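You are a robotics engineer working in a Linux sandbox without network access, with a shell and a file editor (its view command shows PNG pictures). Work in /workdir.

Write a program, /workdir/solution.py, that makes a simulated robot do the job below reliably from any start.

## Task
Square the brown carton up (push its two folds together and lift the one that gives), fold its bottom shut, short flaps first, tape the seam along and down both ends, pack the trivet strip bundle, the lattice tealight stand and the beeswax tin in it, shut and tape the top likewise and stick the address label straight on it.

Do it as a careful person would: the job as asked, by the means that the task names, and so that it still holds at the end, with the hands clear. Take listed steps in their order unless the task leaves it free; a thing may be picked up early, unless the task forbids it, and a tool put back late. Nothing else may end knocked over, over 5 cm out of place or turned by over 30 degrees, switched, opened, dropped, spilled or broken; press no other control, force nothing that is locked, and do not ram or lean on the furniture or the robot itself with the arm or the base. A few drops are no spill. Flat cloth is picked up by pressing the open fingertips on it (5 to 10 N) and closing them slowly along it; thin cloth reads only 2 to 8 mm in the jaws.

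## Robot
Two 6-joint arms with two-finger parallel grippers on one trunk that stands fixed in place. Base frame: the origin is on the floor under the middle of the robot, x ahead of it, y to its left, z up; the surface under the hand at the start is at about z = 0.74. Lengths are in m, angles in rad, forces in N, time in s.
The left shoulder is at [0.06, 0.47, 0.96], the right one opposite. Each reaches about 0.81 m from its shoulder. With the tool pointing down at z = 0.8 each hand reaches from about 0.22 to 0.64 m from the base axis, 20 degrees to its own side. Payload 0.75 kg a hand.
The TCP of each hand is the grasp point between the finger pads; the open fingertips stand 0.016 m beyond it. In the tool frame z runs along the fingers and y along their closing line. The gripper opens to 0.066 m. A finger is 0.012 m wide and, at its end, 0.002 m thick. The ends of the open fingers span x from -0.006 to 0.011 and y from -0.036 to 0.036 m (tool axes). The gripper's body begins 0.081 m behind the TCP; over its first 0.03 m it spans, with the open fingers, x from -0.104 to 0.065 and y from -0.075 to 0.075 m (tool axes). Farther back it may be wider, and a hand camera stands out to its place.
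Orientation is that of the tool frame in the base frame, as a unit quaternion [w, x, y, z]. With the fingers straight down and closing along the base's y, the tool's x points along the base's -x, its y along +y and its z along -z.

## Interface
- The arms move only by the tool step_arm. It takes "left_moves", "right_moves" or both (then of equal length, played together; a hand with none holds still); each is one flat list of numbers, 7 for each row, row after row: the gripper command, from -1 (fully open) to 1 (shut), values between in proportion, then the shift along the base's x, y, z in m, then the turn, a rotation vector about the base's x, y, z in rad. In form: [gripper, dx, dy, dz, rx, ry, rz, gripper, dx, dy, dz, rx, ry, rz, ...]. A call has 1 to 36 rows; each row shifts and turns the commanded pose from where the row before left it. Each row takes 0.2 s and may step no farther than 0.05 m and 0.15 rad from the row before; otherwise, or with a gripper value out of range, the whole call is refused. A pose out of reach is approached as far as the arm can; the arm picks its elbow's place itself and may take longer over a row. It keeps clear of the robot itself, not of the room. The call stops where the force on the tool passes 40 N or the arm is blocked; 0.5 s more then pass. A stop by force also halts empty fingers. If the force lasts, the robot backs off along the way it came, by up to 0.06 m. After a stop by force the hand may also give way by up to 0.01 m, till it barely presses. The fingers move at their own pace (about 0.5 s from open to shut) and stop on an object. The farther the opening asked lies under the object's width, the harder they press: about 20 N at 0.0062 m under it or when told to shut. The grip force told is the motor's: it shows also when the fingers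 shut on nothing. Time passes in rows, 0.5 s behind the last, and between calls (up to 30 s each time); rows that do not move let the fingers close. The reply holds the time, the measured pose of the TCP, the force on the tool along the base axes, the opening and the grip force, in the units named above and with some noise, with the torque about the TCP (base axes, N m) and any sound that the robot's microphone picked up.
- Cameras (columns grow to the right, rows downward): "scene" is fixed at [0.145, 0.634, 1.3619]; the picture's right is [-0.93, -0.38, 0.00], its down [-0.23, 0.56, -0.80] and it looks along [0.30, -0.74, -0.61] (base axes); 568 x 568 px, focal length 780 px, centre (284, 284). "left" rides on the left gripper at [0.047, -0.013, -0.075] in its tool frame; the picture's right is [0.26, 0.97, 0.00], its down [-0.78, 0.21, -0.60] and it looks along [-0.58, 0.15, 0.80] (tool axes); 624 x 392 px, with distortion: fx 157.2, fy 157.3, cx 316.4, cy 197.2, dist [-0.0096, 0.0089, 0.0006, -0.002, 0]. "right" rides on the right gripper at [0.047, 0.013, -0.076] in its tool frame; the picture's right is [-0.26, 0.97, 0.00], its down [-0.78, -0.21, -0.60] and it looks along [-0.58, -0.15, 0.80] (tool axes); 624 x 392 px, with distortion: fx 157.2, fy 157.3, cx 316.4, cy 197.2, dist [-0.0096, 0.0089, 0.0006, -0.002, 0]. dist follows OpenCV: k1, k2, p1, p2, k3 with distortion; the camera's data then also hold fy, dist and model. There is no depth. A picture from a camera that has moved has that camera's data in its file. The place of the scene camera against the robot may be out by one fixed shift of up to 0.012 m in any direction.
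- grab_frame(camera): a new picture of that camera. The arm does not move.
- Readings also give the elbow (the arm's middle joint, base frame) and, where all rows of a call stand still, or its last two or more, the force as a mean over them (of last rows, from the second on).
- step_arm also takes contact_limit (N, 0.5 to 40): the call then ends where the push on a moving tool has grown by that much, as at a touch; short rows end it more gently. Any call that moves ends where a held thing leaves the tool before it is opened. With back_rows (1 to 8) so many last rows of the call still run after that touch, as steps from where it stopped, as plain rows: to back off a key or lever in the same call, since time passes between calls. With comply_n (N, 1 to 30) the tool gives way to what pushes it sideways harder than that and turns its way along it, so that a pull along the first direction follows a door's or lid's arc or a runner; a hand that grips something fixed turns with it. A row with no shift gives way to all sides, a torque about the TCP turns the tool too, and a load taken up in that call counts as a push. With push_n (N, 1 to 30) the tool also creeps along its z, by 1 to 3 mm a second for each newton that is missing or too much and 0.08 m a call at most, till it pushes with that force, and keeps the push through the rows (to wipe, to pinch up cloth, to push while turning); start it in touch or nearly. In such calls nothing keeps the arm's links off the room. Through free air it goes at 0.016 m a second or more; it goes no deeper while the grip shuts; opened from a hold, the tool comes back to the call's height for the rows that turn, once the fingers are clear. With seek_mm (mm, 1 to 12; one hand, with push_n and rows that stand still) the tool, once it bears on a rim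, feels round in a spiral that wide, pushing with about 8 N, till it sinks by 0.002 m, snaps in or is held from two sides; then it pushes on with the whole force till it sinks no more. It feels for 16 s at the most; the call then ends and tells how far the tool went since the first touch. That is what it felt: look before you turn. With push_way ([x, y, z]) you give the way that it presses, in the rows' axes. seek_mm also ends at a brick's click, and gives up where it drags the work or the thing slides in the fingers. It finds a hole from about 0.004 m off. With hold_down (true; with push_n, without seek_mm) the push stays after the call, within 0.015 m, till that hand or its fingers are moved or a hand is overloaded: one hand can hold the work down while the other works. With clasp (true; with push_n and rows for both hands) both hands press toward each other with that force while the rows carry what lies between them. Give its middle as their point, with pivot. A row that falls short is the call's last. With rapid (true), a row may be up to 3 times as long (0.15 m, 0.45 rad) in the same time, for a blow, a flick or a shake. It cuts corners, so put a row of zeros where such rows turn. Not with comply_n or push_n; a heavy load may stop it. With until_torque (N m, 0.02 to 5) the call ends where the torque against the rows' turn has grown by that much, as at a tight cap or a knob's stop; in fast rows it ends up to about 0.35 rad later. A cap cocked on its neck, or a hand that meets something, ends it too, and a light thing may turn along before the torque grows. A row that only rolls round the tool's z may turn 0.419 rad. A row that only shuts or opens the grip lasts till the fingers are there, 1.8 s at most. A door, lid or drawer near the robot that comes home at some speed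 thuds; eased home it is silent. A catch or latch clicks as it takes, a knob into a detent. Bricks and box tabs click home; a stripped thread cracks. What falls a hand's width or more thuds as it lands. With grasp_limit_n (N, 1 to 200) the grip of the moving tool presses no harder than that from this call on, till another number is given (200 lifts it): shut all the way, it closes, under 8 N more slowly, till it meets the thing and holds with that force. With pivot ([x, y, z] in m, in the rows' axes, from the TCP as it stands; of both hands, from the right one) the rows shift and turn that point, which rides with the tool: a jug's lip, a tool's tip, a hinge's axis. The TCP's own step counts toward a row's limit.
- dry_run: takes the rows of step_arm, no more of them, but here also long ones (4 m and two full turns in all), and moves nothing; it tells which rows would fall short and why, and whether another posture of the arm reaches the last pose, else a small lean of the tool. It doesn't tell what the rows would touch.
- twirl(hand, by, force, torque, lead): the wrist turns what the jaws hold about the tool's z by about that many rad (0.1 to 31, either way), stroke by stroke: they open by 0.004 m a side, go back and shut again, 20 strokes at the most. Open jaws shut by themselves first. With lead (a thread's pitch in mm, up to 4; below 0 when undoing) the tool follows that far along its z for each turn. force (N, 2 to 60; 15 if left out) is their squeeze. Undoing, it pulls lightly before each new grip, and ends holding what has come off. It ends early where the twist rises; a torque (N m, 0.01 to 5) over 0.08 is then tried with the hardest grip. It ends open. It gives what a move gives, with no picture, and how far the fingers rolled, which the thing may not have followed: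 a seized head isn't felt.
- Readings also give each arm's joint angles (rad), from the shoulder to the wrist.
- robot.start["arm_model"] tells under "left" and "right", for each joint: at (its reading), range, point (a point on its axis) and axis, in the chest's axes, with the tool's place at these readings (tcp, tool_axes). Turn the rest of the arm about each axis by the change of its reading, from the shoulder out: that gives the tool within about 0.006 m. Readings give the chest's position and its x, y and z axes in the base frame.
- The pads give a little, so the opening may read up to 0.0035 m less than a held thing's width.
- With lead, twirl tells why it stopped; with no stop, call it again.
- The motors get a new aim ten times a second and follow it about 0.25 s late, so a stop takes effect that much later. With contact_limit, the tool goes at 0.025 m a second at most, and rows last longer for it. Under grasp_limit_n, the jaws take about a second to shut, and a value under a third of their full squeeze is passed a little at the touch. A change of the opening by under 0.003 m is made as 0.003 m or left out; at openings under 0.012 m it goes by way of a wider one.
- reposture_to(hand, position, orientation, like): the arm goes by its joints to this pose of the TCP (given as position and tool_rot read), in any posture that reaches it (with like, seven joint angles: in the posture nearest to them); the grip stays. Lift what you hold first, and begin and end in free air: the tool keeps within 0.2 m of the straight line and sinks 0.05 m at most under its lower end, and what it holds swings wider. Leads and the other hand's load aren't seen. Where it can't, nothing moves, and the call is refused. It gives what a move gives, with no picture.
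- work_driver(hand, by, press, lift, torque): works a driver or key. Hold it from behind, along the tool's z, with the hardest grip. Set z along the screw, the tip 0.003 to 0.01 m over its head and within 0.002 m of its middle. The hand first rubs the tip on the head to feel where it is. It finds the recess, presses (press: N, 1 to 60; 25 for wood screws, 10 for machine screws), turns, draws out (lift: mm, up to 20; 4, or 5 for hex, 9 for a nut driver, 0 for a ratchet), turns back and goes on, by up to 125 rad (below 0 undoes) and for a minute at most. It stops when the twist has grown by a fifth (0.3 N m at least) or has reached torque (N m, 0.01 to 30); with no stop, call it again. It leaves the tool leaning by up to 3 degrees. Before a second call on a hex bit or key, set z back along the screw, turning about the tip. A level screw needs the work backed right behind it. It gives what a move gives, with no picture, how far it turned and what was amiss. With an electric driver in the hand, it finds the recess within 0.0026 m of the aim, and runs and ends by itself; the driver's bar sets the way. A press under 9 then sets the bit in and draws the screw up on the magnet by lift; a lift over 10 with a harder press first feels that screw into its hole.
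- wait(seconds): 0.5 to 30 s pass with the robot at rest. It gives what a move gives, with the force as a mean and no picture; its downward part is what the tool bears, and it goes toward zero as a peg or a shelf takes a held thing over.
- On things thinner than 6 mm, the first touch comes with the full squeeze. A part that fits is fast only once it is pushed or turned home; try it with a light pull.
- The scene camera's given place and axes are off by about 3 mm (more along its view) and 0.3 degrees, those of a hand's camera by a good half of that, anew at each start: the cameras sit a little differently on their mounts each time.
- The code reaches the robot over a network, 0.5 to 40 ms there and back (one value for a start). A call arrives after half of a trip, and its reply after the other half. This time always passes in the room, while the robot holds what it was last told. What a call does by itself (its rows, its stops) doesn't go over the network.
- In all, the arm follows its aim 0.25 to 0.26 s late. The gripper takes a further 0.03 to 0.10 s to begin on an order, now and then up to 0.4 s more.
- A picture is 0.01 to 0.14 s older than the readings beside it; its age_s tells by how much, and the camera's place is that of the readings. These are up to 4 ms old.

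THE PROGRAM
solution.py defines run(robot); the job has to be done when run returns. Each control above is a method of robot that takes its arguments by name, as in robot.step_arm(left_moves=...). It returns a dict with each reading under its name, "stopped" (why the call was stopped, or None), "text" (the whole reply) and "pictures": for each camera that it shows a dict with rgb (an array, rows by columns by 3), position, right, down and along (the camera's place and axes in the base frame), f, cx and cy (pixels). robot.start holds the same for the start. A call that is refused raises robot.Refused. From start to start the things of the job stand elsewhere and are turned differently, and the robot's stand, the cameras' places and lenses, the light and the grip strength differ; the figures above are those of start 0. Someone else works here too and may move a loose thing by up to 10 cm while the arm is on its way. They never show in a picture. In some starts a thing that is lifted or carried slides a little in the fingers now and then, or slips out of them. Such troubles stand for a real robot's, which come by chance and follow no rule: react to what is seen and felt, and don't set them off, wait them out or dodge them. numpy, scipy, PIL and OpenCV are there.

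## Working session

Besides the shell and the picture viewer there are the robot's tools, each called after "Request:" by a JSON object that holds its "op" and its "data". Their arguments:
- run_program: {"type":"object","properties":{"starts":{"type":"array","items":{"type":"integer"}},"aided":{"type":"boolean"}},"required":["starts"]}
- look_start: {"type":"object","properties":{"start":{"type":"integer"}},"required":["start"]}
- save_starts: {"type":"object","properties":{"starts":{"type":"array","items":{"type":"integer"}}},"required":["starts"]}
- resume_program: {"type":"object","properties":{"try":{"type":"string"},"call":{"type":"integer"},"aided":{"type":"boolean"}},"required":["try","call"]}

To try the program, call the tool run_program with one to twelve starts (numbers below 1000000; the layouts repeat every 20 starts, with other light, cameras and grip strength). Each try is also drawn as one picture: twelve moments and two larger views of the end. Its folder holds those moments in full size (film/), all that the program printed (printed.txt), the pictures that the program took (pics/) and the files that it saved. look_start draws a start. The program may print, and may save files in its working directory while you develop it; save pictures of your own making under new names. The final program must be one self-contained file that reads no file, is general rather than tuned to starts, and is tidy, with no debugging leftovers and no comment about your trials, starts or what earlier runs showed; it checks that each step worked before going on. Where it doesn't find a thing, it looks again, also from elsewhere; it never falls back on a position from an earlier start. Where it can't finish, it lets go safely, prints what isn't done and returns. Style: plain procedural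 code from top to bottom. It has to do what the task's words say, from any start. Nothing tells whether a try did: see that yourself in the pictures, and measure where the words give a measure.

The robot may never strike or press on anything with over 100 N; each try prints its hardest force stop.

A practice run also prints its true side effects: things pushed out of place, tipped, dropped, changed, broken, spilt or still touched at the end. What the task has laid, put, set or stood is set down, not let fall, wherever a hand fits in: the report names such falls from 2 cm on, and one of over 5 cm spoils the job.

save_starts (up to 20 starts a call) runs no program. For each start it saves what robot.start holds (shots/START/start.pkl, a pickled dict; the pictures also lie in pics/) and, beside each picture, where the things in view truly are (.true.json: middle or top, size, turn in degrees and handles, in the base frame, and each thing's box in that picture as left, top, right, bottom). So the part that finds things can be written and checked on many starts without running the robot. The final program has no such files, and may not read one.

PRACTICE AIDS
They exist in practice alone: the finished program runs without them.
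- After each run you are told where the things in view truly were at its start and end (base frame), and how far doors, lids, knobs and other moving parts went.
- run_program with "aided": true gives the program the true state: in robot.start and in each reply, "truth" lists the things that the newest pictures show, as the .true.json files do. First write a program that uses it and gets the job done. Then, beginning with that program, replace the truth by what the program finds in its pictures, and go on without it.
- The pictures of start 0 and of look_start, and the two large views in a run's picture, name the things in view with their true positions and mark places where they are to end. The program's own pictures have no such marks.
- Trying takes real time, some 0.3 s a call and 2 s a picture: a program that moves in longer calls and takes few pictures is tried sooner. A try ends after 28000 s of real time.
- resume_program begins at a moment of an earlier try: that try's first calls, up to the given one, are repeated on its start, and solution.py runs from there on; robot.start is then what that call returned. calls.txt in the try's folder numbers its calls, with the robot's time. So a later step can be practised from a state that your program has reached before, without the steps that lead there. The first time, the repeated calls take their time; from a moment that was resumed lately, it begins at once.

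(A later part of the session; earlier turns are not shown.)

```bash
cd /workdir; cat dev/src/d_find.py dev/src/e_carry.py
```

```text
# ---------------------------------------------------------------- finding things

SURVEY = {
    "left": ((-0.5, 0.3, 0.9, -0.1, 1.9, 1.5), (-0.6, 0.0, 1.9, -0.9, 0.7, 0.6),
             (-1.1, 0.7, 0.8, 0.0, 1.5, 0.6), (-1.2, 0.2, 1.8, 0.7, 0.4, -1.0),
             (-1.0, 0.2, 1.8, -0.7, 0.6, -1.7)),
    "right": ((-0.3, -0.1, 1.6, -0.2, 1.8, -2.1), (-0.9, 0.2, 2.0, 0.7, 1.7, 0.3),
              (0.0, -0.3, 2.4, 1.0, 0.9, -1.0), (0.6, 0.2, 1.0, -0.3, 1.8, -1.7),
              (0.6, 0.2, 1.4, -0.2, 1.7, -0.4), (0.9, 0.3, 1.4, -0.1, 1.3, 1.0))}


def survey(turn):
    """Pictures of the whole table from many sides, first by one hand and then by the other."""
    pictures = []
    travel({hand: vec(*HOME[hand], 0, 1.5, 0) for hand in HANDS}, dict.fromkeys(HANDS, OPEN))
    for hand in HANDS:
        for q in SURVEY[hand]:
            swing({hand: [vec(*q) + vec(0, 0, 0, turn, 0, 0)] * 2})
            pictures.append(take(hand))
        pictures.append(take("scene"))
        go_home(hand)
    return pictures


def patch(middle, half_x, half_y, cell):
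    """A level grid of points."""
    x, y = (cell * np.arange(-int(half / cell), int(half / cell) + 1) for half in (half_x, half_y))
    return level(middle) + np.stack(np.meshgrid(x, y, [0], indexing="ij"), -1)[:, :, 0]


def mosaic(pictures, colour, points):
    """How much of a colour the pictures show at the points, the steeper views counting more."""
    total, weight = np.zeros((2, *points.shape[:-1]))
    for picture in pictures:
        eye, axes = camera_pose(picture)
        rays = (points - eye) @ axes
        steep = (eye[2] - points[..., 2]) / np.linalg.norm(rays, axis=-1)
        pixels = project(picture, rays)
        seen = lookup(picture["clear"], pixels) * (rays[..., 2] > 0.03) * (steep > 0.35) * steep ** 2
        total += seen * lookup(picture[colour], pixels)
        weight += seen
    return total / (weight + 1e-6)


def oblong(length, width, x0=0, y0=0):
    return lambda x, y: np.maximum(np.abs(x - x0) - length / 2, np.abs(y - y0) - width / 2)


def disc(radius, x0=0, y0=0):
    return lambda x, y: np.hypot(x - x0, y - y0) - radius


# A look is a list of (colour, height, outline); an outline gives the distance to its edge.
LOOKS = {
    "carton": [("card", 0.005, oblong(LENGTH + WIDTH, 2 * (HINGE[0] + FLAP)))],
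    "trivet": [("wood", 0.019, lambda x, y: oblong(0.046, 0.042, 0.047)(np.abs(x), y)),
               ("white", 0.019, oblong(0.048, 0.042))],
    "stand": [("wood", 0.025, lambda x, y: np.maximum(oblong(0.052, 0.052)(x, y), -disc(0.018)(x, y))),
              ("white", 0.022, disc(0.018))],
    "tin": [("yellow", 0.02, disc(0.02))],
    "label": [("white", 0.075, oblong(0.114, 0.076))],
    "leaflet": [("white", 0.005, oblong(0.03, 0.42, 0.015))],
    "gun": [("red", 0.04, oblong(0.12, 0.022)), ("red", 0.054, disc(0.035, 0.13, 0.024))]}
EXTENT = {"carton": 0.24, "trivet": 0.09, "stand": 0.05, "tin": 0.035, "label": 0.085,
          "leaflet": 0.24, "gun": 0.18}
YAWS = {"carton": range(-180, 0, 3), "trivet": range(-90, 90, 6), "stand": range(0, 90, 10), "tin": [0],
        "label": range(-90, 90, 5), "leaflet": range(-30, 30, 3), "gun": range(-60, 60, 3)}
TABLE_TOP = vec(0.44, -0.22, 0), 0.34, 0.68


def best_match(name, pictures, area, cell, yaws):
    """How well, where and at which heading the look of a thing best fits within an area."""
    grid = patch(area[0], area[1] + EXTENT[name], area[2] + EXTENT[name], cell)
    allowed = (np.abs(grid - level(area[0]))[..., :2] <= area[1:]).all(-1)
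    views = [mosaic(pictures, colour, grid + (TABLE + height) * Z) for colour, height, _ in LOOKS[name]]
    found = []
    for yaw in yaws:
        x, y, _ = np.moveaxis(patch(NIL, EXTENT[name], EXTENT[name], cell) @ about(Z, yaw), -1, 0)
        merit = 0
        for view, (_, _, outline) in zip(views, LOOKS[name]):
            inside = ramp(outline(x, y), cell / 2, -cell / 2)
            border = (outline(x, y) < 0.006 + 0.1 * EXTENT[name]) - inside
            kernel = inside / inside.sum() - (0.5 if name == "carton" else 1) * border / border.sum()
            merit = merit + allowed * cv2.filter2D(view, -1, kernel) / len(views)
        found.append((merit.max(), yaw, np.unravel_index(merit.argmax(), merit.shape)))
    merit, yaw, cell = max(found)
    return merit, grid[cell], yaw


def locate(name, pictures, area=TABLE_TOP):
    """The merit, place and heading of a thing on the table."""
    _, place, yaw = best_match(name, pictures, area, 0.004, YAWS[name])
    return best_match(name, pictures, (place, 0.006, 0.006), 0.001, yaw + np.arange(-6, 7) * (name != "tin"))


def lying(yaw):
    """The axes of the carton when it lies on its front wall."""
    return np.column_stack([compass(yaw), -Z, compass(yaw + 90)])


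def calibrate(pictures):
    """Finds the flat carton, either way round, and fits the arms and cameras to it."""
    _, place, yaw = best_match("carton", pictures, (vec(0.35, -0.22, 0), 0.2, 0.3), 0.006, YAWS["carton"])
    prior = np.diag(RIG_SPREAD ** -2)
    for hand in HANDS:
        J = jacobian(hand, vec(*HOME[hand], 0, 1.5, 0))
        prior[ZERO[hand], ZERO[hand]] += J.T @ J / 0.012 ** 2
    outcomes = []
    for turn in (0, 180):
        BELIEF.update(x=np.zeros(45))
        expect(place + (TABLE + CARD + WIDTH * sin(2) / 2) * Z, lying(yaw + turn), 2)
        for _ in range(2):
            BELIEF["P"] = np.pad(np.linalg.inv(prior), (0, 15))
            doubt(0.015, 3, rise=0.0002, tilt=0.05)
            scores = [observe(picture)["score"] for picture in pictures]
        outcomes.append((sum(scores), np.count_nonzero(scores), dict(BELIEF)))
    _, fitted, belief = max(outcomes, key=lambda outcome: outcome[0])
    BELIEF.update(belief)
    return fitted >= 7


THING = {}
SURE = {"trivet": 0.5, "stand": 0.3, "tin": 0.4, "label": 0.55, "leaflet": 0.3, "gun": 0.45}


def find_everything():
    """Calibrates and notes where each thing is; looks round again if something is missing."""
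    pictures = []
    for turn in (0, 0.15):
        pictures += survey(turn)
        if calibrate(pictures):
            found = {name: locate(name, pictures) for name in SURE}
            THING.update({name: seen[1:] for name, seen in found.items() if seen[0] > SURE[name]})
            if len(THING) == len(SURE):
                return
    raise RuntimeError(f"found only {list(THING)}")


def fit_carton(pictures):
    """Fits the carton to pictures, searching round if it is not in its place; tells how well it fits."""
    before = dict(BELIEF)
    share = explain(pictures)[0]
    if share < 0.68:
        near = dict(BELIEF)
        BELIEF.update(before, P=before["P"].copy())
        doubt(0.01, 4)
        widened = BELIEF["P"]
        if explain(pictures, [(NIL, 0), *brown_places(pictures)])[0] > max(share + 0.06, 0.55):
            before["P"] = widened
        elif share > 0.42:
            BELIEF.update(near)
        else:
            BELIEF.update(before)
            return 0
    for flap in upper_flaps():
        uncovered = flap % 2 == 0 or carton()[3][upper_flaps()[:2]].min() < 30
        if uncovered and before["P"].diagonal()[FLAPS][flap] > 9:
            BELIEF["x"][FLAPS][flap] = flap_angle(flap, pictures)
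    BELIEF.update(x=np.r_[before["x"][:CARTON.start], BELIEF["x"][CARTON]], P=before["P"])
    return explain(pictures)[0]


def look(*cameras, unless=None, **doubts):
    """Brings the belief about the carton up to date and gives the pictures.

    unless is the place, axes and corner angle that the carton has if the last step failed.
    """
    pictures = [take(camera) for camera in cameras or HANDS]
    other = {**BELIEF, "x": BELIEF["x"].copy(), "P": BELIEF["P"].copy()}
    doubt(**doubts)
    share = fit_carton(pictures)
    if share < 0.68 and unless:
        first = dict(BELIEF)
        BELIEF.update(other)
        expect(*unless[:3])
        doubt(0.01, 4)
        if fit_carton(pictures) > share:
            raise RuntimeError("the carton has stayed as it was")
        BELIEF.update(first)
    if not share:
        raise RuntimeError("the carton is not to be seen where it should be")
    return pictures


def look_from_above():
    """Finds the carton and its flaps again after a mishap."""
    views = {hand: (SITE["spot"] + vec(0, 0.2 * SIDE[hand], 1.02), frame(-Z - 0.9 * SIDE[hand] * Y, Z), OPEN)
             for hand in HANDS}
    reach({hand: [view] for hand, view in views.items()})
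    unsure = [flap for flap in upper_flaps() if carton()[3][flap] < 88]
    look(slide=0.01, yaw=5, corner=3 * (carton()[2] > 10), flaps=dict.fromkeys(unsure, 6))


# ---------------------------------------------------------------- carrying the goods

GOODS = {"trivet": vec(0.14, 0.042, 0.019), "stand": vec(0.052, 0.052, 0.04), "tin": vec(0.05, 0.05, 0.02)}
GRIP_HEIGHT = {"trivet": 0.023, "stand": 0.039, "tin": 0.022}
SYMMETRY = {"trivet": 180, "stand": 90, "tin": 30}
LEANS = (0, 10, -10, 20, -20, 30, -30, 40, -40, 50, -50)


def block(middle, size):
    """A box that stands on the point middle."""
    return middle + size[2] / 2 * Z, np.eye(3), size / 2


def body(name, place, yaw):
    """The boxes of a thing. Its place is on the floor under it, the table's height being 0."""
    if name == "label":
        yaw, parts = wrap(yaw, 180), [block(0.015 * X, vec(0.146, 0.12, 0.076))]
    elif name == "gun":
        parts = [block(NIL, vec(0.13, 0.03, 0.044)), block(vec(0.125, 0.024, 0), vec(0.12, 0.11, 0.058)),
                 block(vec(0.21, -0.02, 0), vec(0.08, 0.055, 0.058))]
    elif name == "leaflet":
        parts = [(vec(0.097 + s * 0.046, 0, 0.133), about(Y, -20 * s), vec(0.003, 0.21, 0.141)) for s in (1, -1)]
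    elif name == "tin":
        parts = [(0.01 * Z, about(Z, a), GOODS[name] * vec(0.49, 0.13, 0.5)) for a in range(0, 180, 30)]
    else:
        parts = [block(NIL, GOODS[name])]
    return moved(parts, place + TABLE * Z, about(Z, yaw))


def obstacles(*but):
    boxes = [DECK] + [box for name in THING if name not in but for box in body(name, *THING[name])]
    return as_boxes(boxes + ([] if "carton" in but else list(zip(*carton_boxes(*carton())))))


def outline(boxes):
    boxes = as_boxes(boxes)
    return placed(edge_points(np.maximum(boxes[2], 0.005), 0.01), boxes)


def clearance(points, boxes):
    """How near the points come to the boxes."""
    beyond = np.abs((points - boxes[0][:, None]) @ boxes[1]) - boxes[2][:, None]
    return (np.linalg.norm(np.maximum(beyond, 0), axis=-1) + np.minimum(beyond.max(-1), 0)).min()


OPEN_HAND = outline(hand_boxes(OPEN))
LETTING_GO = {name: outline(hand_boxes(size[1] + 0.008)) for name, size in GOODS.items()}


def hand_room(p, R, boxes, points=OPEN_HAND):
    points = points @ R.T + p
    near = np.linalg.norm(np.maximum(np.abs(((p - boxes[0])[:, None] @ boxes[1])[:, 0]) - boxes[2], 0), axis=1) < 0.2
    return clearance(points, [column[near] for column in boxes]) if near.any() else 0.1


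def grasps(hand, name, place, yaw, lean, boxes):
    """The poses, with their room, in which a hand can hold a good at a place.

    In the carton the hand may also tilt sideways, so that the good lands on one edge first.
    """
    found = []
    tilts = (0, 8, -8, 14, -14) if place[2] else (0,)
    points = LETTING_GO[name] if place[2] else OPEN_HAND
    for way, tilt in itertools.product(yaw + np.arange(0, 360, SYMMETRY[name]), tilts):
        R = about(compass(way), tilt) @ frame(sin(lean) * compass(way) - cos(lean) * Z, compass(way))
        p = place + (TABLE + GRIP_HEIGHT[name] + GOODS[name][1] / 2 * abs(sin(tilt))) * Z - 0.0025 * R[:, 0]
        if postures(hand, p + 0.07 * Z, R) and postures(hand, p, R):
            found.append((hand_room(p, R, boxes, points) - 0.00005 * abs(tilt), p, R))
    return sorted((g for g in found if g[0] > (0.0045 if place[2] else 0.003)), key=lambda g: -g[0])


def carry_path(start, end, height, turn):
    """Up from one grasp, across at a height while turning about the upright, and down to the other."""
    above = start[0] + 0.07 * Z, start[1]
    across = [(level(start[0] + t * (end[0] - start[0])) + height * Z, about(Z, t * turn) @ start[1])
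              for t in np.r_[0, shares(max(8, abs(turn) / 7))]]
    return [above, start, above, *across, (across[-1][0], end[1]), end]


def route(hand, name, origin, starts, ends, boxes):
    """The room, path and turn of the best way from one of some grasps to one of some others."""
    pairs = sorted(itertools.product(starts[:4], ends[:4]), key=lambda pair: -min(pair[0][0], pair[1][0]))
    for (room, *start), (other, *end) in pairs:
        short = wrap(heading(end[1][:, 1]) - heading(start[1][:, 1]))
        for turn, height in itertools.product((short, short - 360 * np.sign(short)), (0.87, 0.965)):
            path = carry_path(start, end, height, turn)
            if abs(turn) < 230 and best_posture(hand, path)[0] > 0.02:
                points = np.vstack([OPEN_HAND, (outline(body(name, *origin)) - start[0]) @ start[1]])
                if all(hand_room(*aim, boxes, points) > 0.005 for aim in path[3:-2]):
                    return min(room, other, 0.016), path, turn
    return 0, None, 0


def plan_carry(name, targets):
    """The best way found of taking a good to one of the targets, which come in order of merit."""
    boxes = obstacles(name)
    picks = {(hand, lean): grasps(hand, name, *THING[name], lean, boxes) for hand in HANDS for lean in LEANS}
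    best = (0, None)
    for rank, target in enumerate(itertools.islice(targets, 60) if any(picks.values()) else []):
        for (hand, lean), starts in picks.items():
            worth = 1 - abs(lean) / 160 - rank / 80
            if starts and worth * min(starts[0][0], 0.016) > best[0]:
                ends = grasps(hand, name, *target, lean, boxes)
                room, path, turn = route(hand, name, THING[name], starts, ends, boxes)
                if worth * room > best[0]:
                    best = worth * room, (hand, path, (target[0], THING[name][1] + turn))
    return best[1]


def overhead(hand, p, R):
    """The highest pose over a given one that is worth going to and within reach."""
    return next(((p + up * Z, R) for up in np.arange(0.98 - p[2], 0, -0.02) if postures(hand, p + (up + 0.02) * Z, R)),
                (p, R))


def refind(name, hand):
    """Looks for a thing from where the hand is; tells whether it is still in its place."""
    place, yaw = THING[name]
    pictures = [take(hand)]
    merit, *seen = locate(name, pictures, (place, 0.02, 0.02))
    if merit > SURE[name] and np.linalg.norm(seen[0] - place) < 0.018:
        THING[name] = seen[0], yaw + wrap(seen[1] - yaw, SYMMETRY.get(name, 360)) * (name != "tin")
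        return True
    return False


def search_for(name):
    """Looks for a thing that has been moved, first from above its last place, then everywhere."""
    pictures = []
    for hand, q in sorted(((hand, vec(*q)) for hand in HANDS for q in SURVEY[hand]),
                          key=lambda view: np.linalg.norm(level(forward(*view)[0]) - THING[name][0])):
        travel({hand: q}, {hand: OPEN})
        pictures.append(take(hand))
        go_home(hand)
        merit, *seen = locate(name, pictures, (THING[name][0], 0.16, 0.16))
        if len(pictures) > 2 and merit > SURE[name]:
            THING[name] = tuple(seen)
            return
    raise RuntimeError(f"the {name} is lost")


def carry(name, find_targets):
    """Takes a good to one of the targets; tells whether any of them was within reach."""
    for _ in range(6):
        plan = plan_carry(name, find_targets())
        if not plan:
            return False
        hand, path, target = plan
        place, yaw = THING[name]
        stand_back(OTHER[hand])
        reach({hand: [(*overhead(hand, *path[0]), OPEN)] + path})
        go({hand: path[0]})
        seen = refind(name, hand)
        turn = about(Z, THING[name][1] - yaw)
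        start = THING[name][0] + turn @ (path[1][0] - place), turn @ path[1][1]
        path = carry_path(start, path[-1], path[3][0][2], target[1] - THING[name][1])
        fits = leeway(hand, path, ARM[hand]["q"]) > 0 and hand_room(*start, obstacles(name)) > 0.002
        arrived = seen and fits and pick_and_put(hand, name, path, target)
        go({hand: overhead(hand, ARM[hand]["p"], ARM[hand]["R"])}, step=0.02)
        go_home(hand)
        if arrived:
            return True
        if fits or not seen:
            search_for(name)
    raise RuntimeError(f"the {name} could not be carried")


def follow_carton(hand, end):
    """Looks at the carton past the load; gives the pose that lies in it as end did."""
    p, R, _, _ = carton()
    doubt(0.002, 1)
    fit_carton([take(hand)])
    turn = about(Z, heading(carton()[1][:, 0]) - heading(R[:, 0]))
    return level(carton()[0]) + turn @ (end[0] - level(p)), turn @ end[1]


def pick_and_put(hand, name, path, target):
    """Grips gently, carries, sets down and lets go; tells whether the good came all the way."""
    def holding():
        return abs(opening(hand) - width) < 0.007

    width, (end, R), arrived = GOODS[name][1], path[-1], False
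    go({hand: path[0]})
    settle(hand, within=0.002)
    back = inverse(hand, *path[3], ARM[hand]["q"])
    try:
        go({hand: path[1]}, step=0.015)
        go({hand: (None, None, width - 0.012)}, still=3, grasp_limit_n=12)
        if holding():
            ARM[hand]["load"] = moved(moved(body(name, *THING[name]), -path[1][0], np.eye(3)), NIL, path[1][1].T)
            go({hand: path[2]}, step=0.015)
            go({hand: path[3]})
            play({hand: path[4:-1]})
            if target[0][2]:
                end, R = follow_carton(hand, path[-1])
                go({hand: (level(end) + path[-2][0][2] * Z, R)})
            for up, step in ((0.07, 0.02), (0.008, 0.015)):
                go({hand: (end + up * Z,)}, step=step)
                settle(hand, within=0.002)
            arrived = holding()
            go({hand: (end - 0.002 * Z,)}, step=0.004, free=False)
    except RuntimeError:
        if holding():
            go({hand: (level(ARM[hand]["p"]) + path[3][0][2] * Z,)})
            swing({hand: [back]})
            go({hand: path[1]}, step=0.015)
    if ARM[hand]["load"]:
        THING[name] = (target[0] + level(end - path[-1][0]), target[1]) if arrived else (level(pose(hand)[0]), 0)
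    ARM[hand]["load"] = []
    go({hand: (None, None, min(width + 0.01, OPEN))}, still=1, grasp_limit_n=200)
    return arrived


def table_places(name, wish, busy=None):
    """Free places for a good among the other things, the nearest to the wished one first."""
    others = obstacles(name)
    leftmost = THING["label"][0][1] + 0.1
    shape = outline(body(name, NIL, 0))
    places = [vec(x, y, 0) for x in np.arange(0.26, 0.61, 0.02) for y in np.arange(leftmost - 0.03, -0.3, -0.02)]
    for place in sorted(places, key=lambda place: np.linalg.norm(place - wish)):
        for yaw in {"trivet": (0, 45, 90, 135), "stand": (0, 45), "tin": (0,)}[name]:
            points = shape @ about(Z, yaw).T + place
            on_table = points[:, 0].min() > 0.225 and points[:, 1].max() < leftmost
            if on_table and clearance(points, others) > 0.012 and (busy is None or clearance(points, busy) > 0.007):
                yield place, yaw


def bring(name, find_targets):
    """Takes a good to one of the targets, if need be by way of places nearer to both arms."""
    def nearer():
        now = np.linalg.norm(THING[name][0] - middle)
        return itertools.takewhile(lambda place: np.linalg.norm(place[0] - middle) < now - 0.04, table_places(name, middle))

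    middle = SITE["spot"] + vec(-0.04, 0.19, 0)
    while not carry(name, find_targets):
        if not carry(name, nearer):
            return False
    return True


def make_room(busy):
    """Moves aside those goods that are in the way, or that the standing carton would hem in."""
    def in_reach(name, place):
        shell = block(SITE["spot"] + TABLE * Z, vec(0.27, 2 * END, 0.17))
        boxes = as_boxes([*zip(*obstacles("carton", *GOODS)), shell])
        return any(room > 0.008 and best_posture("left", [(p, R), (p + 0.11 * Z, R)])[0] > 0.1
                   for lean in LEANS[:7] for room, p, R in grasps("left", name, *place, lean, boxes))

    def better_places(name):
        return lambda: (place for place in table_places(name, THING[name][0], busy) if in_reach(name, place))

    for _ in range(2 * len(GOODS)):
        in_the_way = [name for name in GOODS if clearance(outline(body(name, *THING[name])), busy) < 0.005]
        hemmed_in = [name for name in GOODS if name not in in_the_way and not in_reach(name, THING[name])]
        if not any(bring(name, better_places(name)) for name in in_the_way + hemmed_in) and not any(
                bring(name, lambda: table_places(name, THING[name][0], busy)) for name in in_the_way):
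            break
    if in_the_way:
        raise RuntimeError(f"there is no room to put the {in_the_way[0]} aside")
```

```bash
cd /workdir; cat dev/src/f_carton.py dev/src/g_flaps.py
```

```text
# ---------------------------------------------------------------- erecting the carton

SITE = {}
ON_FLAPS = TABLE + HINGE[0] + FLAP
ON_BOTTOM = TABLE + LID
CLASP_GAP, CLASP_SHIFT = 0.032, 0.048


def outward(R, hand):
    """The direction out of that end of the carton which is nearer to a hand."""
    return R[:, 0] * np.sign(R[1, 0]) * SIDE[hand]


def fold_tool(R, hand):
    return frame(-cos(38) * Z - sin(38) * outward(R, hand), -X)


def clasp_aim(hand, p, R, grip, back=0.0, force=0.0):
    """Open fingertips on an end wall. The grip is (place, camera's side, lean) in the carton's axes."""
    out = outward(R, hand)
    point = p + R @ grip[0] + (END + back) * out
    return *touching(point, -out, R @ grip[1], grip[2]), CLASP_GAP, -force * out


def away(R):
    """The level direction across the carton, away from the robot."""
    return unit(np.cross(outward(R, "left"), Z))


def roll_path(p, R, rising, end, offset, camera, lean=0):
    """The carton's poses, each with its grip, as it is lifted, rolled a quarter and set down."""
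    turn = wrap(90 - heading(R[:, 0]), 180)
    path = [(p, R, (offset @ R, camera @ R, 0))]
    for t in np.linspace(0, 1, 16):
        axes = about(Z, t * turn) @ about(np.cross(rising, Z), 90 * t) @ R
        path.append((level(p + t * (end - p)) + 0.9 * Z, axes, (offset @ R, camera @ R, t * lean)))
    return path + [(end, *path[-1][1:])]


def onto_flaps(p, R, corner, spot):
    middle = level(p + CLASP_SHIFT / np.tan(np.radians(corner)) * R[:, 0]) + (TABLE + FLANK) * Z
    return roll_path(middle, R, -R[:, 2], spot + ON_FLAPS * Z, CLASP_SHIFT * Z, R[:, 2])


def onto_side(p, R, _, spot):
    return roll_path(p, R, away(R), spot + (TABLE + FLANK) * Z, CLASP_SHIFT * away(R), -Z)


def onto_bottom(p, R, _, spot):
    return roll_path(p, R, R[:, 2], spot + ON_BOTTOM * Z, CLASP_SHIFT * Z + 0.033 * R[:, 2], -R[:, 2], -12)


def plan_site():
    """Chooses where to open and to work the carton; gives the boxes that must then be free."""
    p, R, _, _ = carton()
    fixed = obstacles("carton", *GOODS)
    goods = [outline(body(name, *THING[name])) for name in GOODS]

    def clasps(*steps):
        return [(hand, *clasp_aim(hand, *step, back)[:2])
                for step in steps for hand in HANDS for back in (0, 0.02)]

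    def opening_needs(place, turn):
        axes = lying(90 * np.sign(R[1, 0]) + turn)
        poses = clasps(onto_flaps(place - WIDTH / 2 * axes[:, 0], axes, 90, place)[0])
        poses += [(hand, *tip_at(place + TABLE * Z + far * outward(axes, hand), fold_tool(axes, hand)))
                  for hand in HANDS for far in (0.175, 0.195)]
        bent = place - 0.12 * axes[:, 0] + (TABLE + 0.053) * Z
        there = place + p[2] * Z
        slid = [blend(a, b, t) for a, b in (((p, R), (there, R)), ((there, R), (there, axes)), ((p, R), (there, axes)))
                for t in (0.5, 1)]
        return poses, [*zip(*carton_boxes(bent, axes, 135, np.zeros(8)))] + [
            (*step, vec(LENGTH + WIDTH, 0.01, 2 * (HINGE[0] + FLAP)) / 2) for step in slid]

    def working_needs(place, _):
        first = onto_side(place + ON_FLAPS * Z, frame(-Z, Y), 90, place)
        second = onto_bottom(*first[-1][:2], 90, place)
        sizes = [(yaw, vec(2 * END + 0.02, 2 * FLANK + 0.01, 0.1)) for yaw in range(0, 180, 20)]
        sizes.append((90, vec(2 * END + 0.01, 2 * (HINGE[0] + FLAP) + 0.01, 0.1)))
        return clasps(first[0], first[-1], second[0], second[-1]), [
            box for yaw, size in sizes for box in moved([block(NIL, size)], place + TABLE * Z, about(Z, yaw))]

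    def best(needs, usual, shifts, turns):
        rated = []
        for x, y, turn in itertools.product((0.32, 0.31), usual + shifts, turns):
            poses, boxes = needs(vec(x, y, 0), turn)
            room = min(hand_room(*aim, fixed) if postures(hand, *aim) else -1 for hand, *aim in poses)
            boxes += [box for _, *aim in poses for box in moved(hand_boxes(CLASP_GAP), *aim)]
            in_the_way = sum(clearance(points, as_boxes(boxes)) < 0.005 for points in goods)
            cost = (400 * max(0.006 - room, 0) + 0.8 * in_the_way
                    + 12 * abs(y - usual) + 30 * (0.32 - x) + 0.05 * abs(turn))
            rated.append((cost, (vec(x, y, 0), turn), boxes))
        return min(rated, key=lambda r: r[0])[1:]

    (SITE["spot"], _), working = best(working_needs, -0.17, np.arange(-0.02, 0.07, 0.01), [0])
    SITE["flat"], unfolding = best(opening_needs, -0.21, np.arange(-0.04, 0.17, 0.02), (0, -8, -16))
    return as_boxes(working + unfolding)


def drag():
    """Slides the flat carton under the fingertips to where it is to be opened; turning it takes both hands."""
    def path(hand, turn):
        out = outward(R, hand)
        spot = (0.135 if hand == "left" else 0.085) * out + np.clip(0.28 - p[0], -0.02, 0.04) * away(R)
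        return [touching(level(p + t * (goal - p)) + about(Z, t * turn) @ spot + (TABLE + 0.01) * Z,
                         -Z, about(Z, t * turn) @ out, 14 if hand == "left" else 0) for t in np.linspace(0, 1, 15)]

    goal, slant = SITE["flat"]
    for attempt in range(6):
        p, R, _, _ = carton()
        turn = wrap(90 + slant - heading(R[:, 0]), 180)
        if np.abs(level(p) - goal).max() < 0.008 + 0.001 * attempt and abs(turn) < 3 + attempt:
            return
        paths = {hand: path(hand, turn) for hand in HANDS}
        if abs(turn) < 3 or best_posture("left", paths["left"])[0] < 0.05:
            paths, turn = {"right": path("right", 0)}, 0
            go_home("left")
        reach({hand: [(*overhead(hand, *aims[0]), 0.03)] + aims for hand, aims in paths.items()})
        look(*paths, slide=0.003)
        if np.linalg.norm(carton()[0] - p) > 0.01:
            continue
        go({hand: (aims[0][0] + 0.015 * Z, aims[0][1]) for hand, aims in paths.items()})
        go({hand: (*aims[0], None, -7 * Z) for hand, aims in paths.items()}, step=0.006, free=False)
        play({hand: [(*aim, None, -7 * Z) for aim in aims] for hand, aims in paths.items()}, free=False)
        went = level(np.mean([lag(hand) for hand in paths], axis=0))
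        shift(dict.fromkeys(paths, 0.01 * Z), step=0.006, free=False)
        go({hand: (*overhead(hand, *aims[-1]), OPEN) for hand, aims in paths.items()})
        expect(goal + went + p[2] * Z, about(Z, turn) @ R)
        look(*paths, slide=0.012, yaw=5)
    raise RuntimeError("the flat carton would not slide into place")


def open_folds():
    """Pushes the two folds together, lifts the one that gives and bends it well past square."""
    def beside(hand, back, z, push=NIL):
        return *tip_at(level(carton()[0]) + (0.175 + back) * outward(carton()[1], hand) + z * Z, tools[hand]), 0, push

    def squeeze(back, force, lift=0.0):
        return {anchor: beside(anchor, back, touch[anchor] + 0.001, force * u - Z),
                lifter: beside(lifter, back - 0.002, height + lift, -force * u)}

    def arc(angle):
        return start + WIDTH * ((cos(angle) - cos(7)) * u + (sin(angle) - sin(7)) * Z)

    drag()
    p, R, _, _ = carton()
    u = unit(level(R[:, 0]))
    anchor, lifter = HANDS if u[1] < 0 else HANDS[::-1]
    tools = {hand: fold_tool(R, hand) for hand in HANDS}
    reach({hand: [(*beside(hand, 0.04, TABLE + 0.13)[:2], OPEN), beside(hand, 0, TABLE)] for hand in HANDS})
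    look(slide=0.002, yaw=0.5)
    if np.linalg.norm(carton()[0] - p) > 0.015:
        raise RuntimeError("the flat carton has been moved")
    go(both(beside, 0.018, TABLE + 0.012))
    go(both(beside, 0.015, TABLE - 0.008), step=0.005, free=False)
    touch = {hand: fingertips(hand)[2] for hand in HANDS}
    height = touch[lifter] + 0.006
    for _ in range(7):
        go(squeeze(0.016, 0), step=0.005, free=False)
        go(squeeze(0.001, 2), step=0.004, free=False)
        too_high = fingertips(lifter)[2] - touch[lifter] - 0.0063
        print('   height',[(h,((fingertips(h)[2]-touch[h])*1000).round(1)) for h in HANDS])
        if abs(too_high) < 0.0009:
            break
        height -= 0.9 * too_high
    for force, lift in ((10, 0), (14, 0.012)):
        go(squeeze(0.001, force, lift), step=0.004, still=2 * (lift > 0))
        print('   fold',force,[(h,((fingertips(h)[2]-touch[h])*1000).round(1),((pose(h)[0]-ARM[h]['p'])@u*1000).round(1)) for h in HANDS])
    base, start = pose(anchor)[0], pose(lifter)[0]
    if (base - ARM[anchor]["p"] - start + ARM[lifter]["p"]) @ u > 0.02:
        raise RuntimeError("the fingers slid off the fold")
    for angle, force in ((12, 10), (20, 7), (35, 5), (50, 4), (65, 3), (80, 3)):
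        push = force * unit(arc(angle) - base)
        go({anchor: (base, None, None, push - 4 * Z), lifter: (arc(angle), None, None, -push)}, step=0.008)
        print('   arc',angle,[(h,((pose(h)[0]-ARM[h]['p'])*1000).round(0)) for h in HANDS])
    go({lifter: (arc(88), None, None, -u - 3 * Z)}, step=0.008)
    go({anchor: (base - 0.03 * u + 0.03 * Z,)})
    go({anchor: (base - 0.12 * u + 0.2 * Z, None, OPEN)})
    play({lifter: [(arc(angle), None, None, -u - 3 * Z) for angle in np.arange(90, 136, 3)]})
    call("wait", seconds=3)
    play({lifter: [(arc(angle) + 0.015 * Z,) for angle in np.arange(130, 74, -5)]}, free=False)
    go({lifter: (ARM[lifter]["p"] + 0.06 * u + 0.08 * Z, None, OPEN)}, step=0.02)
    expect(level(p) - WIDTH / 2 * (1 - cos(83)) * u + (TABLE + CARD + WIDTH / 2 * sin(83)) * Z, corner=83)
    look(unless=(p, R, 2), slide=0.01, yaw=3, corner=5, rise=0.001, flaps=dict.fromkeys(range(8), 1))


def roll_over(plan):
    """Clasps the carton by its ends and takes it along the path that a plan gives."""
    def aims(step, back=0.0, force=0.0, up=0.0):
        return {hand: clasp_aim(hand, step[0] + up * Z, *step[1:], back + felt[hand], force) for hand in HANDS}

    felt = dict.fromkeys(HANDS, 0)
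    path = plan(*carton()[:3], SITE["spot"])
    reach({hand: [(*aims(path[0], 0.07, up=0.1)[hand][:2], OPEN)] + [aims(step)[hand] for step in path] for hand in HANDS})
    go({hand: (*aim[:2], OPEN) for hand, aim in aims(path[0], 0.06, up=0.05).items()})
    look(slide=0.002, yaw=0.5, corner=0.5)
    path = plan(*carton()[:3], SITE["spot"])
    go(aims(path[0], 0.025, up=0.03))
    go(aims(path[0], 0.02))
    settle(*HANDS, within=0.002)
    go(aims(path[0], -0.008), step=0.006, free=False)
    felt = {hand: (pose(hand)[0] - ARM[hand]["p"]) @ outward(path[0][1], hand) - 0.008 for hand in HANDS}
    print('   felt',felt)
    go(aims(path[0], force=7))
    go(aims(path[1], force=7), step=0.015)
    play({hand: [aims(step, force=7)[hand] for step in path[2:-1]] for hand in HANDS})
    print('   held',[(h,((pose(h)[0]-ARM[h]['p'])*1000).round(0)) for h in HANDS])
    go(aims(path[-1], force=7, up=0.015), step=0.015)
    go(aims(path[-1], force=7, up=-0.003), step=0.005)
    go(aims(path[-1], 0.02), step=0.01, free=False)
    go(aims(path[-1], 0.025, up=0.03))
    go({hand: (*aim[:2], OPEN) for hand, aim in aims(path[-1], 0.08, up=0.1).items()})
    before = carton()
    expect(*path[-1][:2])
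    look(unless=before, slide=0.008, yaw=3, corner=4, rise=0.001, flaps=dict.fromkeys(range(8), 1.5))


# ---------------------------------------------------------------- folding the flaps

def hinge(flap):
    """The middle of a flap's hinge and the way out of its wall."""
    p, R, corner, _ = carton()
    middles, axes, _ = carton_boxes(p, R, corner, np.zeros(8))
    return middles[flap + 4] - FLAP / 2 * axes[flap + 4][:, 1], unit(level(axes[flap + 4][:, 2]))


def upper_flap(way):
    """The number of the flap that stands on the wall which faces that way."""
    return max(upper_flaps(), key=lambda flap: hinge(flap)[1] @ way)


def short_flaps():
    return {hand: upper_flap(SIDE[hand] * Y) for hand in HANDS}


def long_flaps():
    return {hand: upper_flap(-SIDE[hand] * X) for hand in HANDS}


def on_flap(flap, angle, radius):
    """A point in a flap that is bent by an angle, and the way out of its outer face."""
    middle, out = hinge(flap)
    return middle + radius * (cos(angle) * Z - sin(angle) * out), cos(angle) * out + sin(angle) * Z


def approach(plan, back=0.08, **doubts):
    """Brings the open hands behind the first poses of their plans, and looks at the carton."""
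    plans = {}
    for hand in HANDS:
        aims = plan(hand)
        p, R = aims[0][:2]
        far = next((far for far in np.arange(back, 0, -0.01) if postures(hand, p - (far + 0.01) * R[:, 2], R)), 0)
        plans[hand] = [(p - far * R[:, 2], R, OPEN), *aims]
    reach(plans)
    look(**doubts)


def start_short_flaps():
    """Bends the short flaps with the near corners held between the fingers, so the tube stays square."""
    def aim(hand, angle, back=0.0):
        R = carton()[1]
        out, across = outward(R, hand), away(R)
        ahead = sin(35) * across - cos(35) * out
        corner = hinge(long_flaps()["left"])[0] + END * out + 0.002 * across - CARD * Z
        point = corner + 0.05 * (cos(angle) * Z - sin(angle) * out) + 0.016 * (cos(35) * across - sin(35) * out)
        return *touching(point - back * ahead, ahead, -Z, -60), 0.032

    approach(lambda hand: [aim(hand, 0, 0.03), aim(hand, 90)], slide=0.002, yaw=0.5, corner=0.5)
    go(both(aim, 0, 0.025))
    settle(*HANDS, within=0.002)
    angles = [*range(0, 91, 6), *range(80, 19, -10)]
    play({hand: [aim(hand, 0, back) for back in (0.016, 0.008)] + [aim(hand, a) for a in angles] for hand in HANDS},
         free=False)
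    go(both(aim, 15, 0.04), step=0.01)
    expect(flaps=dict.fromkeys(short_flaps().values(), 43))
    doubt(0.006, 2, 3, dict.fromkeys(short_flaps().values(), 5))


def crease_short_flaps():
    """Presses the short flaps far into the carton and holds them there, so that they stay down."""
    def aim(hand, angle, up=0.003, force=0.0):
        flap = short_flaps()[hand]
        point, normal = on_flap(flap, angle, 0.042)
        side = SIDE[hand] * away(carton()[1])
        R = frame(-Z - np.interp(angle, (60, 130), (0.7, 0.3)) * hinge(flap)[1], side)
        return *tip_at(point - 0.012 * side + up * Z, R), 0, -force * normal

    approach(lambda hand: [aim(hand, 0, 0.04), aim(hand, 90), aim(hand, 140)], 0.03, slide=0.001)
    first = min(carton()[3][flap] for flap in short_flaps().values()) - 20
    go(both(aim, first, 0.04))
    go(both(aim, first))
    settle(*HANDS, within=0.002)
    play({hand: [aim(hand, a, force=np.interp(a, (first + 15, 100), (0, 5))) for a in np.linspace(first, 138, 16)]
          for hand in HANDS}, free=False)
    print('   short',[(ARM[h]['push'].round(1),((pose(h)[0]-ARM[h]['p'])*1000).round(0)) for h in HANDS])
    go(both(aim, 138, -0.001, 7))
    print('   short',[(ARM[h]['push'].round(1),((pose(h)[0]-ARM[h]['p'])*1000).round(0)) for h in HANDS])
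    call("wait", seconds=30)
    play({hand: [aim(hand, a, 0.006, (a - 80) / 18) for a in (125, 110, 95, 80)] + [aim(hand, 40, 0.06)]
          for hand in HANDS}, free=False)
    expect(flaps=dict.fromkeys(short_flaps().values(), 82))
    doubt(0.004, 1.5, 2, dict.fromkeys(short_flaps().values(), 4))


def turn_carton():
    """Turns the standing carton a quarter clockwise, with two opposite corners caged between the fingers."""
    def to_go():
        return wrap(90 - heading(hinge(flap)[1]))

    def aim(hand, t, back=0.0, up=0.0):
        p, R, corner, _ = carton()
        ahead = (t - 1) * to_go()
        out = compass(90 * SIDE[hand] - 45 + ahead)
        fold = max(folds(corner) @ (about(Z, t * to_go()) @ R).T, key=lambda fold: fold @ out)
        lean = sin(40) * compass(95 + ahead / 3) + cos(40) * Z if hand == "left" else sin(20) * out + cos(20) * Z
        tool = frame(-lean, out)
        point = p + t * level(SITE["spot"] - p) + level(fold) + (0.01 + back - 0.024 * np.hypot(*tool[:2, 1])) * out
        return *tip_at(point + (0.029 + up - 0.024 * abs(tool[2, 1])) * Z - 0.0025 * tool[:, 0], tool), 0.048

    flap = upper_flap(-X)
    for _ in range(3):
        approach(lambda hand: [aim(hand, 0, 0.016, 0.04)] + [aim(hand, t) for t in np.linspace(0, 1, 8)], slide=0.001)
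        go(both(aim, 0, 0.016, 0.04))
        settle(*HANDS, within=0.002)
        go(both(aim, 0, 0.012), step=0.015)
        play({hand: [aim(hand, 0, 0.006)] + [aim(hand, t) for t in np.linspace(0, 1.02, 24)] + [aim(hand, 1, 0.012)]
              for hand in HANDS}, free=False)
        go(both(aim, 1, 0.025, 0.05))
        go({hand: (*aim(hand, 1, 0.045, 0.08)[:2], OPEN) for hand in HANDS})
        expect(SITE["spot"] + carton()[0][2] * Z, about(Z, to_go()) @ carton()[1])
        look(slide=0.006, yaw=4, corner=1)
        if abs(to_go()) < 7 and np.linalg.norm(level(carton()[0]) - SITE["spot"]) < 0.012:
            return
    raise RuntimeError("the carton would not turn")


def crease_long_flaps():
    """Pushes the long flaps, which now face the arms, past the short ones and presses them flat."""
    def aim(hand, angle, back=0.0, up=0.0, force=0.0):
        flap = upper_flap(SIDE[hand] * Y)
        point, normal = on_flap(flap, angle, np.interp(angle, (0, 45, 70), (0.045, 0.052, 0.044)))
        R = frame(-Z - hinge(flap)[1], Z)
        return point + (0.002 + back) * normal + up * Z - R @ vec(0.004, 0, TIP), R, OPEN, -force * normal

    def bent():
        flap = upper_flap(Y)
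        height = np.mean([fingertips(hand)[2] for hand in HANDS]) - hinge(flap)[0][2]
        apart = (fingertips("left") - fingertips("right")) @ hinge(flap)[1]
        return np.degrees(np.arctan2(FLANK + 0.003 - apart / 2, height))

    approach(lambda hand: [aim(hand, 0, 0.025), aim(hand, 96)], slide=0.001)
    first = min(carton()[3][upper_flaps()[:2]])
    go(both(aim, first, 0.018))
    settle(*HANDS, within=0.002)
    for angle in np.linspace(first, 45, 9):
        go(both(aim, angle, force=np.interp(angle, (first, first + 15), (0, 5))), step=0.005, free=False)
        print('   long',round(angle),round(bent()),[((pose(h)[0]-ARM[h]['p'])*1000).round(0) for h in HANDS])
    for force in range(7, 20, 2):
        if bent() > 35:
            break
        go(both(aim, 45, force=force), still=2)
        print('   force',force,round(bent()),[((pose(h)[0]-ARM[h]['p'])*1000).round(0) for h in HANDS])
    for angle in (55,70,85,96):
        go(both(aim, angle, force=5), step=0.01)
        print('   long',angle,round(bent()),[((pose(h)[0]-ARM[h]['p'])*1000).round(0) for h in HANDS])
    call("wait", seconds=20)
    play({hand: [aim(hand, a, up=0.008) for a in (85, 70, 55, 40)] + [aim(hand, 30, 0.02, 0.04)] for hand in HANDS}, free=False)
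    expect(flaps=dict(zip(upper_flaps(), (52, 52, 86, 86))))
    doubt(0.008, 3, 2, dict.fromkeys(upper_flaps(), 4))
```

```bash
cd /workdir; cat dev/src/h_tape.py dev/src/i_pack.py
```

```text
# ---------------------------------------------------------------- taping
# The gun's x runs along its handle to its head and its y toward its roll. It is gripped from
# above as it lies, and swings down in the fingers as it is lifted. While it is held, GUN has
# its place in the tool's axes and how far it is turned there.

ROLLER, ROLLER_RADIUS = vec(0.235, -0.0335, 0), 0.012
GUN_BOXES = [(NIL, np.eye(3), vec(0.058, 0.0095, 0.0135)),
             *[(vec(0.13, 0.028, 0), about(Z, a), vec(0.053, 0.0105, 0.024)) for a in np.arange(0, 180, 22.5)],
             (vec(0.155, 0.005, -0.027), np.eye(3), vec(0.085, 0.03, 0.002))]


def in_hand(state):
    return state[:3], rotation(state[3:]) @ np.column_stack([Z, Y, -X])


def measure_gun(first=False):
    """Fits the gun's handle and roll to a picture from the hand that holds it."""
    def model(y):
        return seen_from(as_boxes(moved(moved(GUN_BOXES, *in_hand(GUN["state"] + y)), *pose("right"))), *camera_pose(picture))

    box, place, direction = edge_points(as_boxes(GUN_BOXES)[2], 0.003)
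    edges = [column[(box == 0) | (box < 9) & (direction[:, 0] == 0)] for column in (box, place, direction)]
    picture = take("right")
    for widening in (1, 2.5, 4)[first:]:
        spread = vec(0.002 * widening, 0.001, 0.003 * widening, 0.06, 0.05 * widening, 0.015)
        fit = max((fit_edges(picture, picture["card"], edges, model, np.diag(spread ** 2)) for _ in range(5)),
                  key=lambda f: f["score"])
        if opening("right") > 0.015 and fit["share"] > 0.62:
            GUN["state"] = GUN["state"] + fit["y"]
            return
    raise RuntimeError("the tape gun is not in the hand as it should be")


def gun_arc(rise, head=0.244, length=0.252, lean=20):
    """The pose of the hand that holds the gun's handle while its head rests on the table."""
    place, way = THING["gun"][0], compass(THING["gun"][1])
    p = place + (head - length * cos(rise)) * way + (TABLE + 0.015 + 0.014 * cos(rise) + length * sin(rise)) * Z
    lean = min(lean, 400 * (p[0] - 0.24))
    return p, frame(sin(lean) * way - cos(lean) * Z, -way)


def drawn_in(p):
    """A point nearer to the robot, from where the hanging gun gets past the leaflet."""
    return vec(min(p[0], 0.36), *p[1:])


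def take_gun():
    def lift():
        return [gun_arc(rise, 0.244 - 0.0015 * rise) for rise in range(0, 73, 4)]

    for _ in range(3):
        reach({"right": [(lift()[0][0] + 0.1 * Z, lift()[0][1], OPEN), *lift()]})
        if refind("gun", "right"):
            break
        search_for("gun")
    else:
        raise RuntimeError("the tape gun does not lie still")
    go({"right": (lift()[0][0] + 0.04 * Z, lift()[0][1], 0.05)})
    settle("right", within=0.002)
    go({"right": lift()[0]}, step=0.015)
    go({"right": (None, None, 0)}, still=3)
    GUN["state"] = vec(-0.006, 0, 0.016, 0, 0.05, 0)
    play({"right": lift()}, free=False)
    shift({"right": 0.07 * Z}, step=0.012, still=2)
    measure_gun(first=True)
    go({"right": (drawn_in(ARM["right"]["p"]),)}, step=0.025)


def put_gun():
    p, R = in_hand(GUN["state"])
    arc = [gun_arc(rise, 0.244, (p + R @ ROLLER)[2] + 0.01, 20 + rise / 6) for rise in range(76, -1, -4)]
    go({"right": (drawn_in(arc[0][0]) + 0.04 * Z, arc[0][1])}, step=0.02)
    go({"right": (arc[0][0] + 0.04 * Z,)}, step=0.02)
    go({"right": arc[0]}, step=0.01, free=False)
    play({"right": arc}, free=False)
    go({"right": (None, None, 0.05)}, still=2)
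    GUN.clear()
    shift({"right": 0.1 * Z}, step=0.02)


def on_seam(ahead, up):
    """The point so far to the right of the upper seam's middle and so high above it."""
    return carton()[0] + ahead * seamwise() + (LID + up) * Z


def seamwise():
    return unit(level(outward(carton()[1], "right")))


def gun_aim(ahead, up, lean, push=NIL):
    """Puts the roller's middle at a point by the seam, with the handle leaning to the right."""
    head, roll = -cos(lean) * Z - sin(lean) * seamwise(), sin(lean) * Z - cos(lean) * seamwise()
    p, axes = in_hand(GUN["state"])
    swung = unit(axes[:, 0] * vec(1, 0, 1))
    R = np.column_stack([head, roll, np.cross(head, roll)]) @ np.array([swung, Y, np.cross(swung, Y)])
    return on_seam(ahead, up) - R @ (p + axes @ ROLLER), R, 0, push


def holding_aim(ahead, up, push=NIL):
    """Puts the left fingertips on both sides of a point by the seam."""
    return *tip_at(on_seam(ahead, up), frame(seamwise() - Z, Z)), 0.054, push


def hold_flaps():
    reach({"left": [(*holding_aim(-0.1, 0.08)[:2], OPEN), holding_aim(-0.08, 0), holding_aim(-0.13, -0.05)]})
    look("left", slide=0.001)
    go({"left": holding_aim(-0.08, 0.055)})
    settle("left", within=0.002)
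    for up, force in ((0.035, 1), (0.02, 5), (0.002, 9)):
        go({"left": holding_aim(-0.08, up, -force * Z)}, step=0.008, free=False)
    expect(flaps=dict.fromkeys(upper_flaps(), 90))
    look("left", slide=0.003)
    if fingertips("left")[2] > on_seam(0, 0.008)[2]:
        raise RuntimeError("the long flaps would not lie flat")


def tape_along(force):
    """Rolls from the middle of the seam out over its right end."""
    go({"right": gun_aim(0.02, 0.04, 18)}, step=0.02)
    measure_gun()
    go({"right": gun_aim(-0.002, 0.024, 18)}, step=0.015)
    settle("right", within=0.002)
    go({"right": gun_aim(-0.002, ROLLER_RADIUS, 18, -2 * Z)}, step=0.005, free=False)
    go({"right": gun_aim(-0.002, ROLLER_RADIUS, 18, -force * Z)}, still=1)
    up = ROLLER_RADIUS + lag("right")[2]
    play({"right": [gun_aim(x, up, 18 - 60 * x, -force * Z) for x in np.r_[-0.002, -0.002:0.135:0.005]]})
    go({"right": gun_aim(0.15, 0.015, 20)}, step=0.01, free=False)


def tape_down(force):
    """Rolls down the right end wall while the left hand backs the other one."""
    def aims(depth, back, push):
        return {"left": holding_aim(-END - 0.006 - back, -0.036, push * seamwise()),
                "right": gun_aim(END + ROLLER_RADIUS + back + felt, -depth, 88, -push * seamwise())}

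    felt = 0
    go({"left": holding_aim(-0.08, 0.015)}, free=False)
    go({"left": holding_aim(-0.135, 0.015), "right": gun_aim(0.15, 0.01, 55)})
    go(aims(0.012, 0.022, 0))
    for depth in (0.019, 0.015):
        measure_gun()
        go(aims(depth, 0.009, 0), step=0.01, free=False)
        settle(*HANDS, within=0.002)
        go(aims(depth, 0, 1), step=0.004, free=False)
        go(aims(depth, 0, force), still=1)
        felt += (lag("right") - lag("left")) @ seamwise()
    measure_gun()
    go(aims(0.05, 0, force), step=0.004)
    go(aims(0.045, 0.02, 0), step=0.01, free=False)
    go({"right": gun_aim(0.22, -0.02, 50)}, step=0.02)


def bare_spots(picture):
    """How many pieces of the seam's right half, and of the wall below it, show no tape."""
    across = np.cross(Z, seamwise()) * vec(-0.045, 0.045, -0.015, -0.006, 0.006, 0.015)[:, None]
    middles = [on_seam(x, 0) for x in np.arange(0.009, END, 0.0184)] + [on_seam(END, -z) for z in (0.013, 0.028, 0.044)]
    eye, axes = camera_pose(picture)
    rgb = lookup(picture["rgb"].astype("f4") + 3, project(picture, (np.array(middles)[:, None] + across - eye) @ axes))
    warmth = np.log(rgb[..., 0] / rgb[..., 2])
    print('   tape',(np.sort(warmth[:, 2:])[:, -2] - warmth[:, :2].min(1)).round(2))
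    return np.count_nonzero(np.sort(warmth[:, 2:])[:, -2] - warmth[:, :2].min(1) < 0.3)


def tape_half():
    """Tapes the right half of the upper seam and down the end wall, again if tape is missing."""
    go_home(*HANDS)
    take_gun()
    for force in (7.5, 9, 10.5):
        go({"right": gun_aim(0.28, 0.04, 8)}, step=0.025)
        hold_flaps()
        tape_along(force)
        tape_down(force)
        go({"right": gun_aim(0.29, TABLE + 0.05 - on_seam(0, 0)[2], 8), "left": holding_aim(-0.16, 0.06)}, step=0.02)
        bare = bare_spots(look("right", slide=0.004)[0])
        if not bare:
            break
    put_gun()
    if bare > 1:
        raise RuntimeError("the tape would not stick")




# ---------------------------------------------------------------- packing

SLOTS = {"trivet": ((0.02, 0.023), (-0.02, 0.023), (-0.026, 0.023), (0.02, 0.02), (-0.02, 0.02)),
         "tin": ((-0.04, -0.036), (-0.036, -0.036)), "stand": ((0.028, -0.035), (0.033, -0.035))}
FLOOR = 0.012


def finger_at(hand, point):
    """Shut fingertips by a long flap, a little to the left of the given point, where both arms reach."""
    slant = 0.15 * hinge(long_flaps()[hand])[1] - (0.7 if hand == "left" else -0.4) * seamwise()
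    return *tip_at(point - 0.04 * seamwise(), frame(-Z - slant, Z + 0.5 * SIDE[hand] * X)), 0


def lever(aim, angles, force):
    """Leads the long flaps through the angles, each hand pushing as hard as its flap turns out to need."""
    forces = dict.fromkeys(HANDS, force)
    for angle in angles:
        ways = {hand: np.sign(angles[0] - angles[-1]) * on_flap(long_flaps()[hand], angle, 0)[1] for hand in HANDS}
        go({hand: (*aim(hand, angle), forces[hand] * ways[hand]) for hand in HANDS}, step=0.004, free=False)
        for hand in HANDS:
            forces[hand] = np.clip(forces[hand] - 0.7 * ways[hand] @ spring(hand) @ lag(hand), 0, 10)
        print('   lever',round(angle),[(round(forces[h],1),(lag(h)*1000).round(0)) for h in HANDS])


def splay():
    """Bends the long flaps outward and holds them there, so that a hand fits in between."""
    def aim(hand, angle, back=0.0, up=0.0):
        point, normal = on_flap(long_flaps()[hand], max(angle, -88) if hand == "left" else angle, 0.054)
        return finger_at(hand, point - (0.004 + back) * normal + up * Z)

    approach(lambda hand: [aim(hand, 0, 0.015, 0.04), aim(hand, -100)], 0.05, slide=0.001)
    first = max(carton()[3][upper_flaps()[:2]])
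    go(both(aim, first, 0.018, 0.04))
    go(both(aim, first, 0.018), step=0.015)
    settle(*HANDS, within=0.002)
    go(both(aim, first), step=0.006, free=False)
    lever(aim, np.linspace(first, -100, 16)[1:], 1.5)
    call("wait", seconds=30)
    play({hand: [(*aim(hand, a, 0.002), (a + 55) / 15 * Z) for a in range(-95, -54, 8)]
          + [aim(hand, -40, 0.015, up) for up in (0.01, 0.04)] for hand in HANDS}, free=False)
    go({hand: (*aim(hand, -40, 0.015, 0.07)[:2], OPEN) for hand in HANDS})
    expect(flaps=dict(zip(long_flaps().values(), (-54, -62))))
    look(slide=0.006, yaw=3, flaps=dict.fromkeys(long_flaps().values(), 6))


def unsplay(over=13):
    """Lifts the long flaps by their free edges and bends them back until they stay upright."""
    def aim(hand, angle, back=0.0, up=0.0):
        flap = long_flaps()[hand]
        angle = max(angle, carton()[3][flap])
        out = 0.006 + back + 0.018 * sin(max(angle, 0))
        return finger_at(hand, on_flap(flap, angle, FLAP)[0] + out * hinge(flap)[1] + (up - 0.016) * Z)

    first = min(carton()[3][upper_flaps()[:2]])
    approach(lambda hand: [aim(hand, first, 0.012, 0.04), aim(hand, 30)], 0.05, slide=0.001)
    go(both(aim, first, 0.012, 0.04))
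    go(both(aim, first, 0.012), step=0.015)
    settle(*HANDS, within=0.002)
    go(both(aim, first), step=0.006, free=False)
    lever(aim, np.linspace(first, over, 12)[1:], 0)
    go(both(aim, -10, 0.01), step=0.006, free=False)
    go({hand: (*aim(hand, -10, 0.012, 0.06)[:2], OPEN) for hand in HANDS})
    expect(flaps=dict.fromkeys(long_flaps().values(), -5))
    look(slide=0.004, yaw=2, flaps=dict.fromkeys(long_flaps().values(), 6))


def slots(name):
    p, R, _, _ = carton()
    return [(level(p) + along * seamwise() + across * away(R) + FLOOR * Z, heading(seamwise()))
            for along, across in SLOTS[name]]


def stepping_stones(name):
    """Places on the table from where the right hand can carry a good into the carton."""
    boxes = obstacles(name)
    landings = {lean: sorted((g for slot in slots(name) for g in grasps("right", name, *slot, lean, boxes)),
                             key=lambda g: -g[0]) for lean in LEANS}
    near = itertools.islice(table_places(name, level(carton()[0]) + vec(-0.05, 0.2, 0)), 80)
    usable = (place for place in near if any(
        route("right", name, place, grasps("right", name, *place, lean, boxes), ends, boxes)[0] > 0.0045
        for lean, ends in landings.items() if ends))
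    return itertools.islice(usable, 12)


def pack():
    """Sets the goods down side by side on the carton's floor, the trivet first if it can be."""
    def pack_one(name):
        return (carry(name, lambda: slots(name))
                or bring(name, lambda: stepping_stones(name)) and carry(name, lambda: slots(name)))

    go_home(*HANDS)
    for _ in SLOTS:
        waiting = [name for name in SLOTS if not THING[name][0][2]]
        if waiting and not any(pack_one(name) for name in waiting):
            raise RuntimeError(f"the {waiting[0]} cannot be brought into the carton")
```

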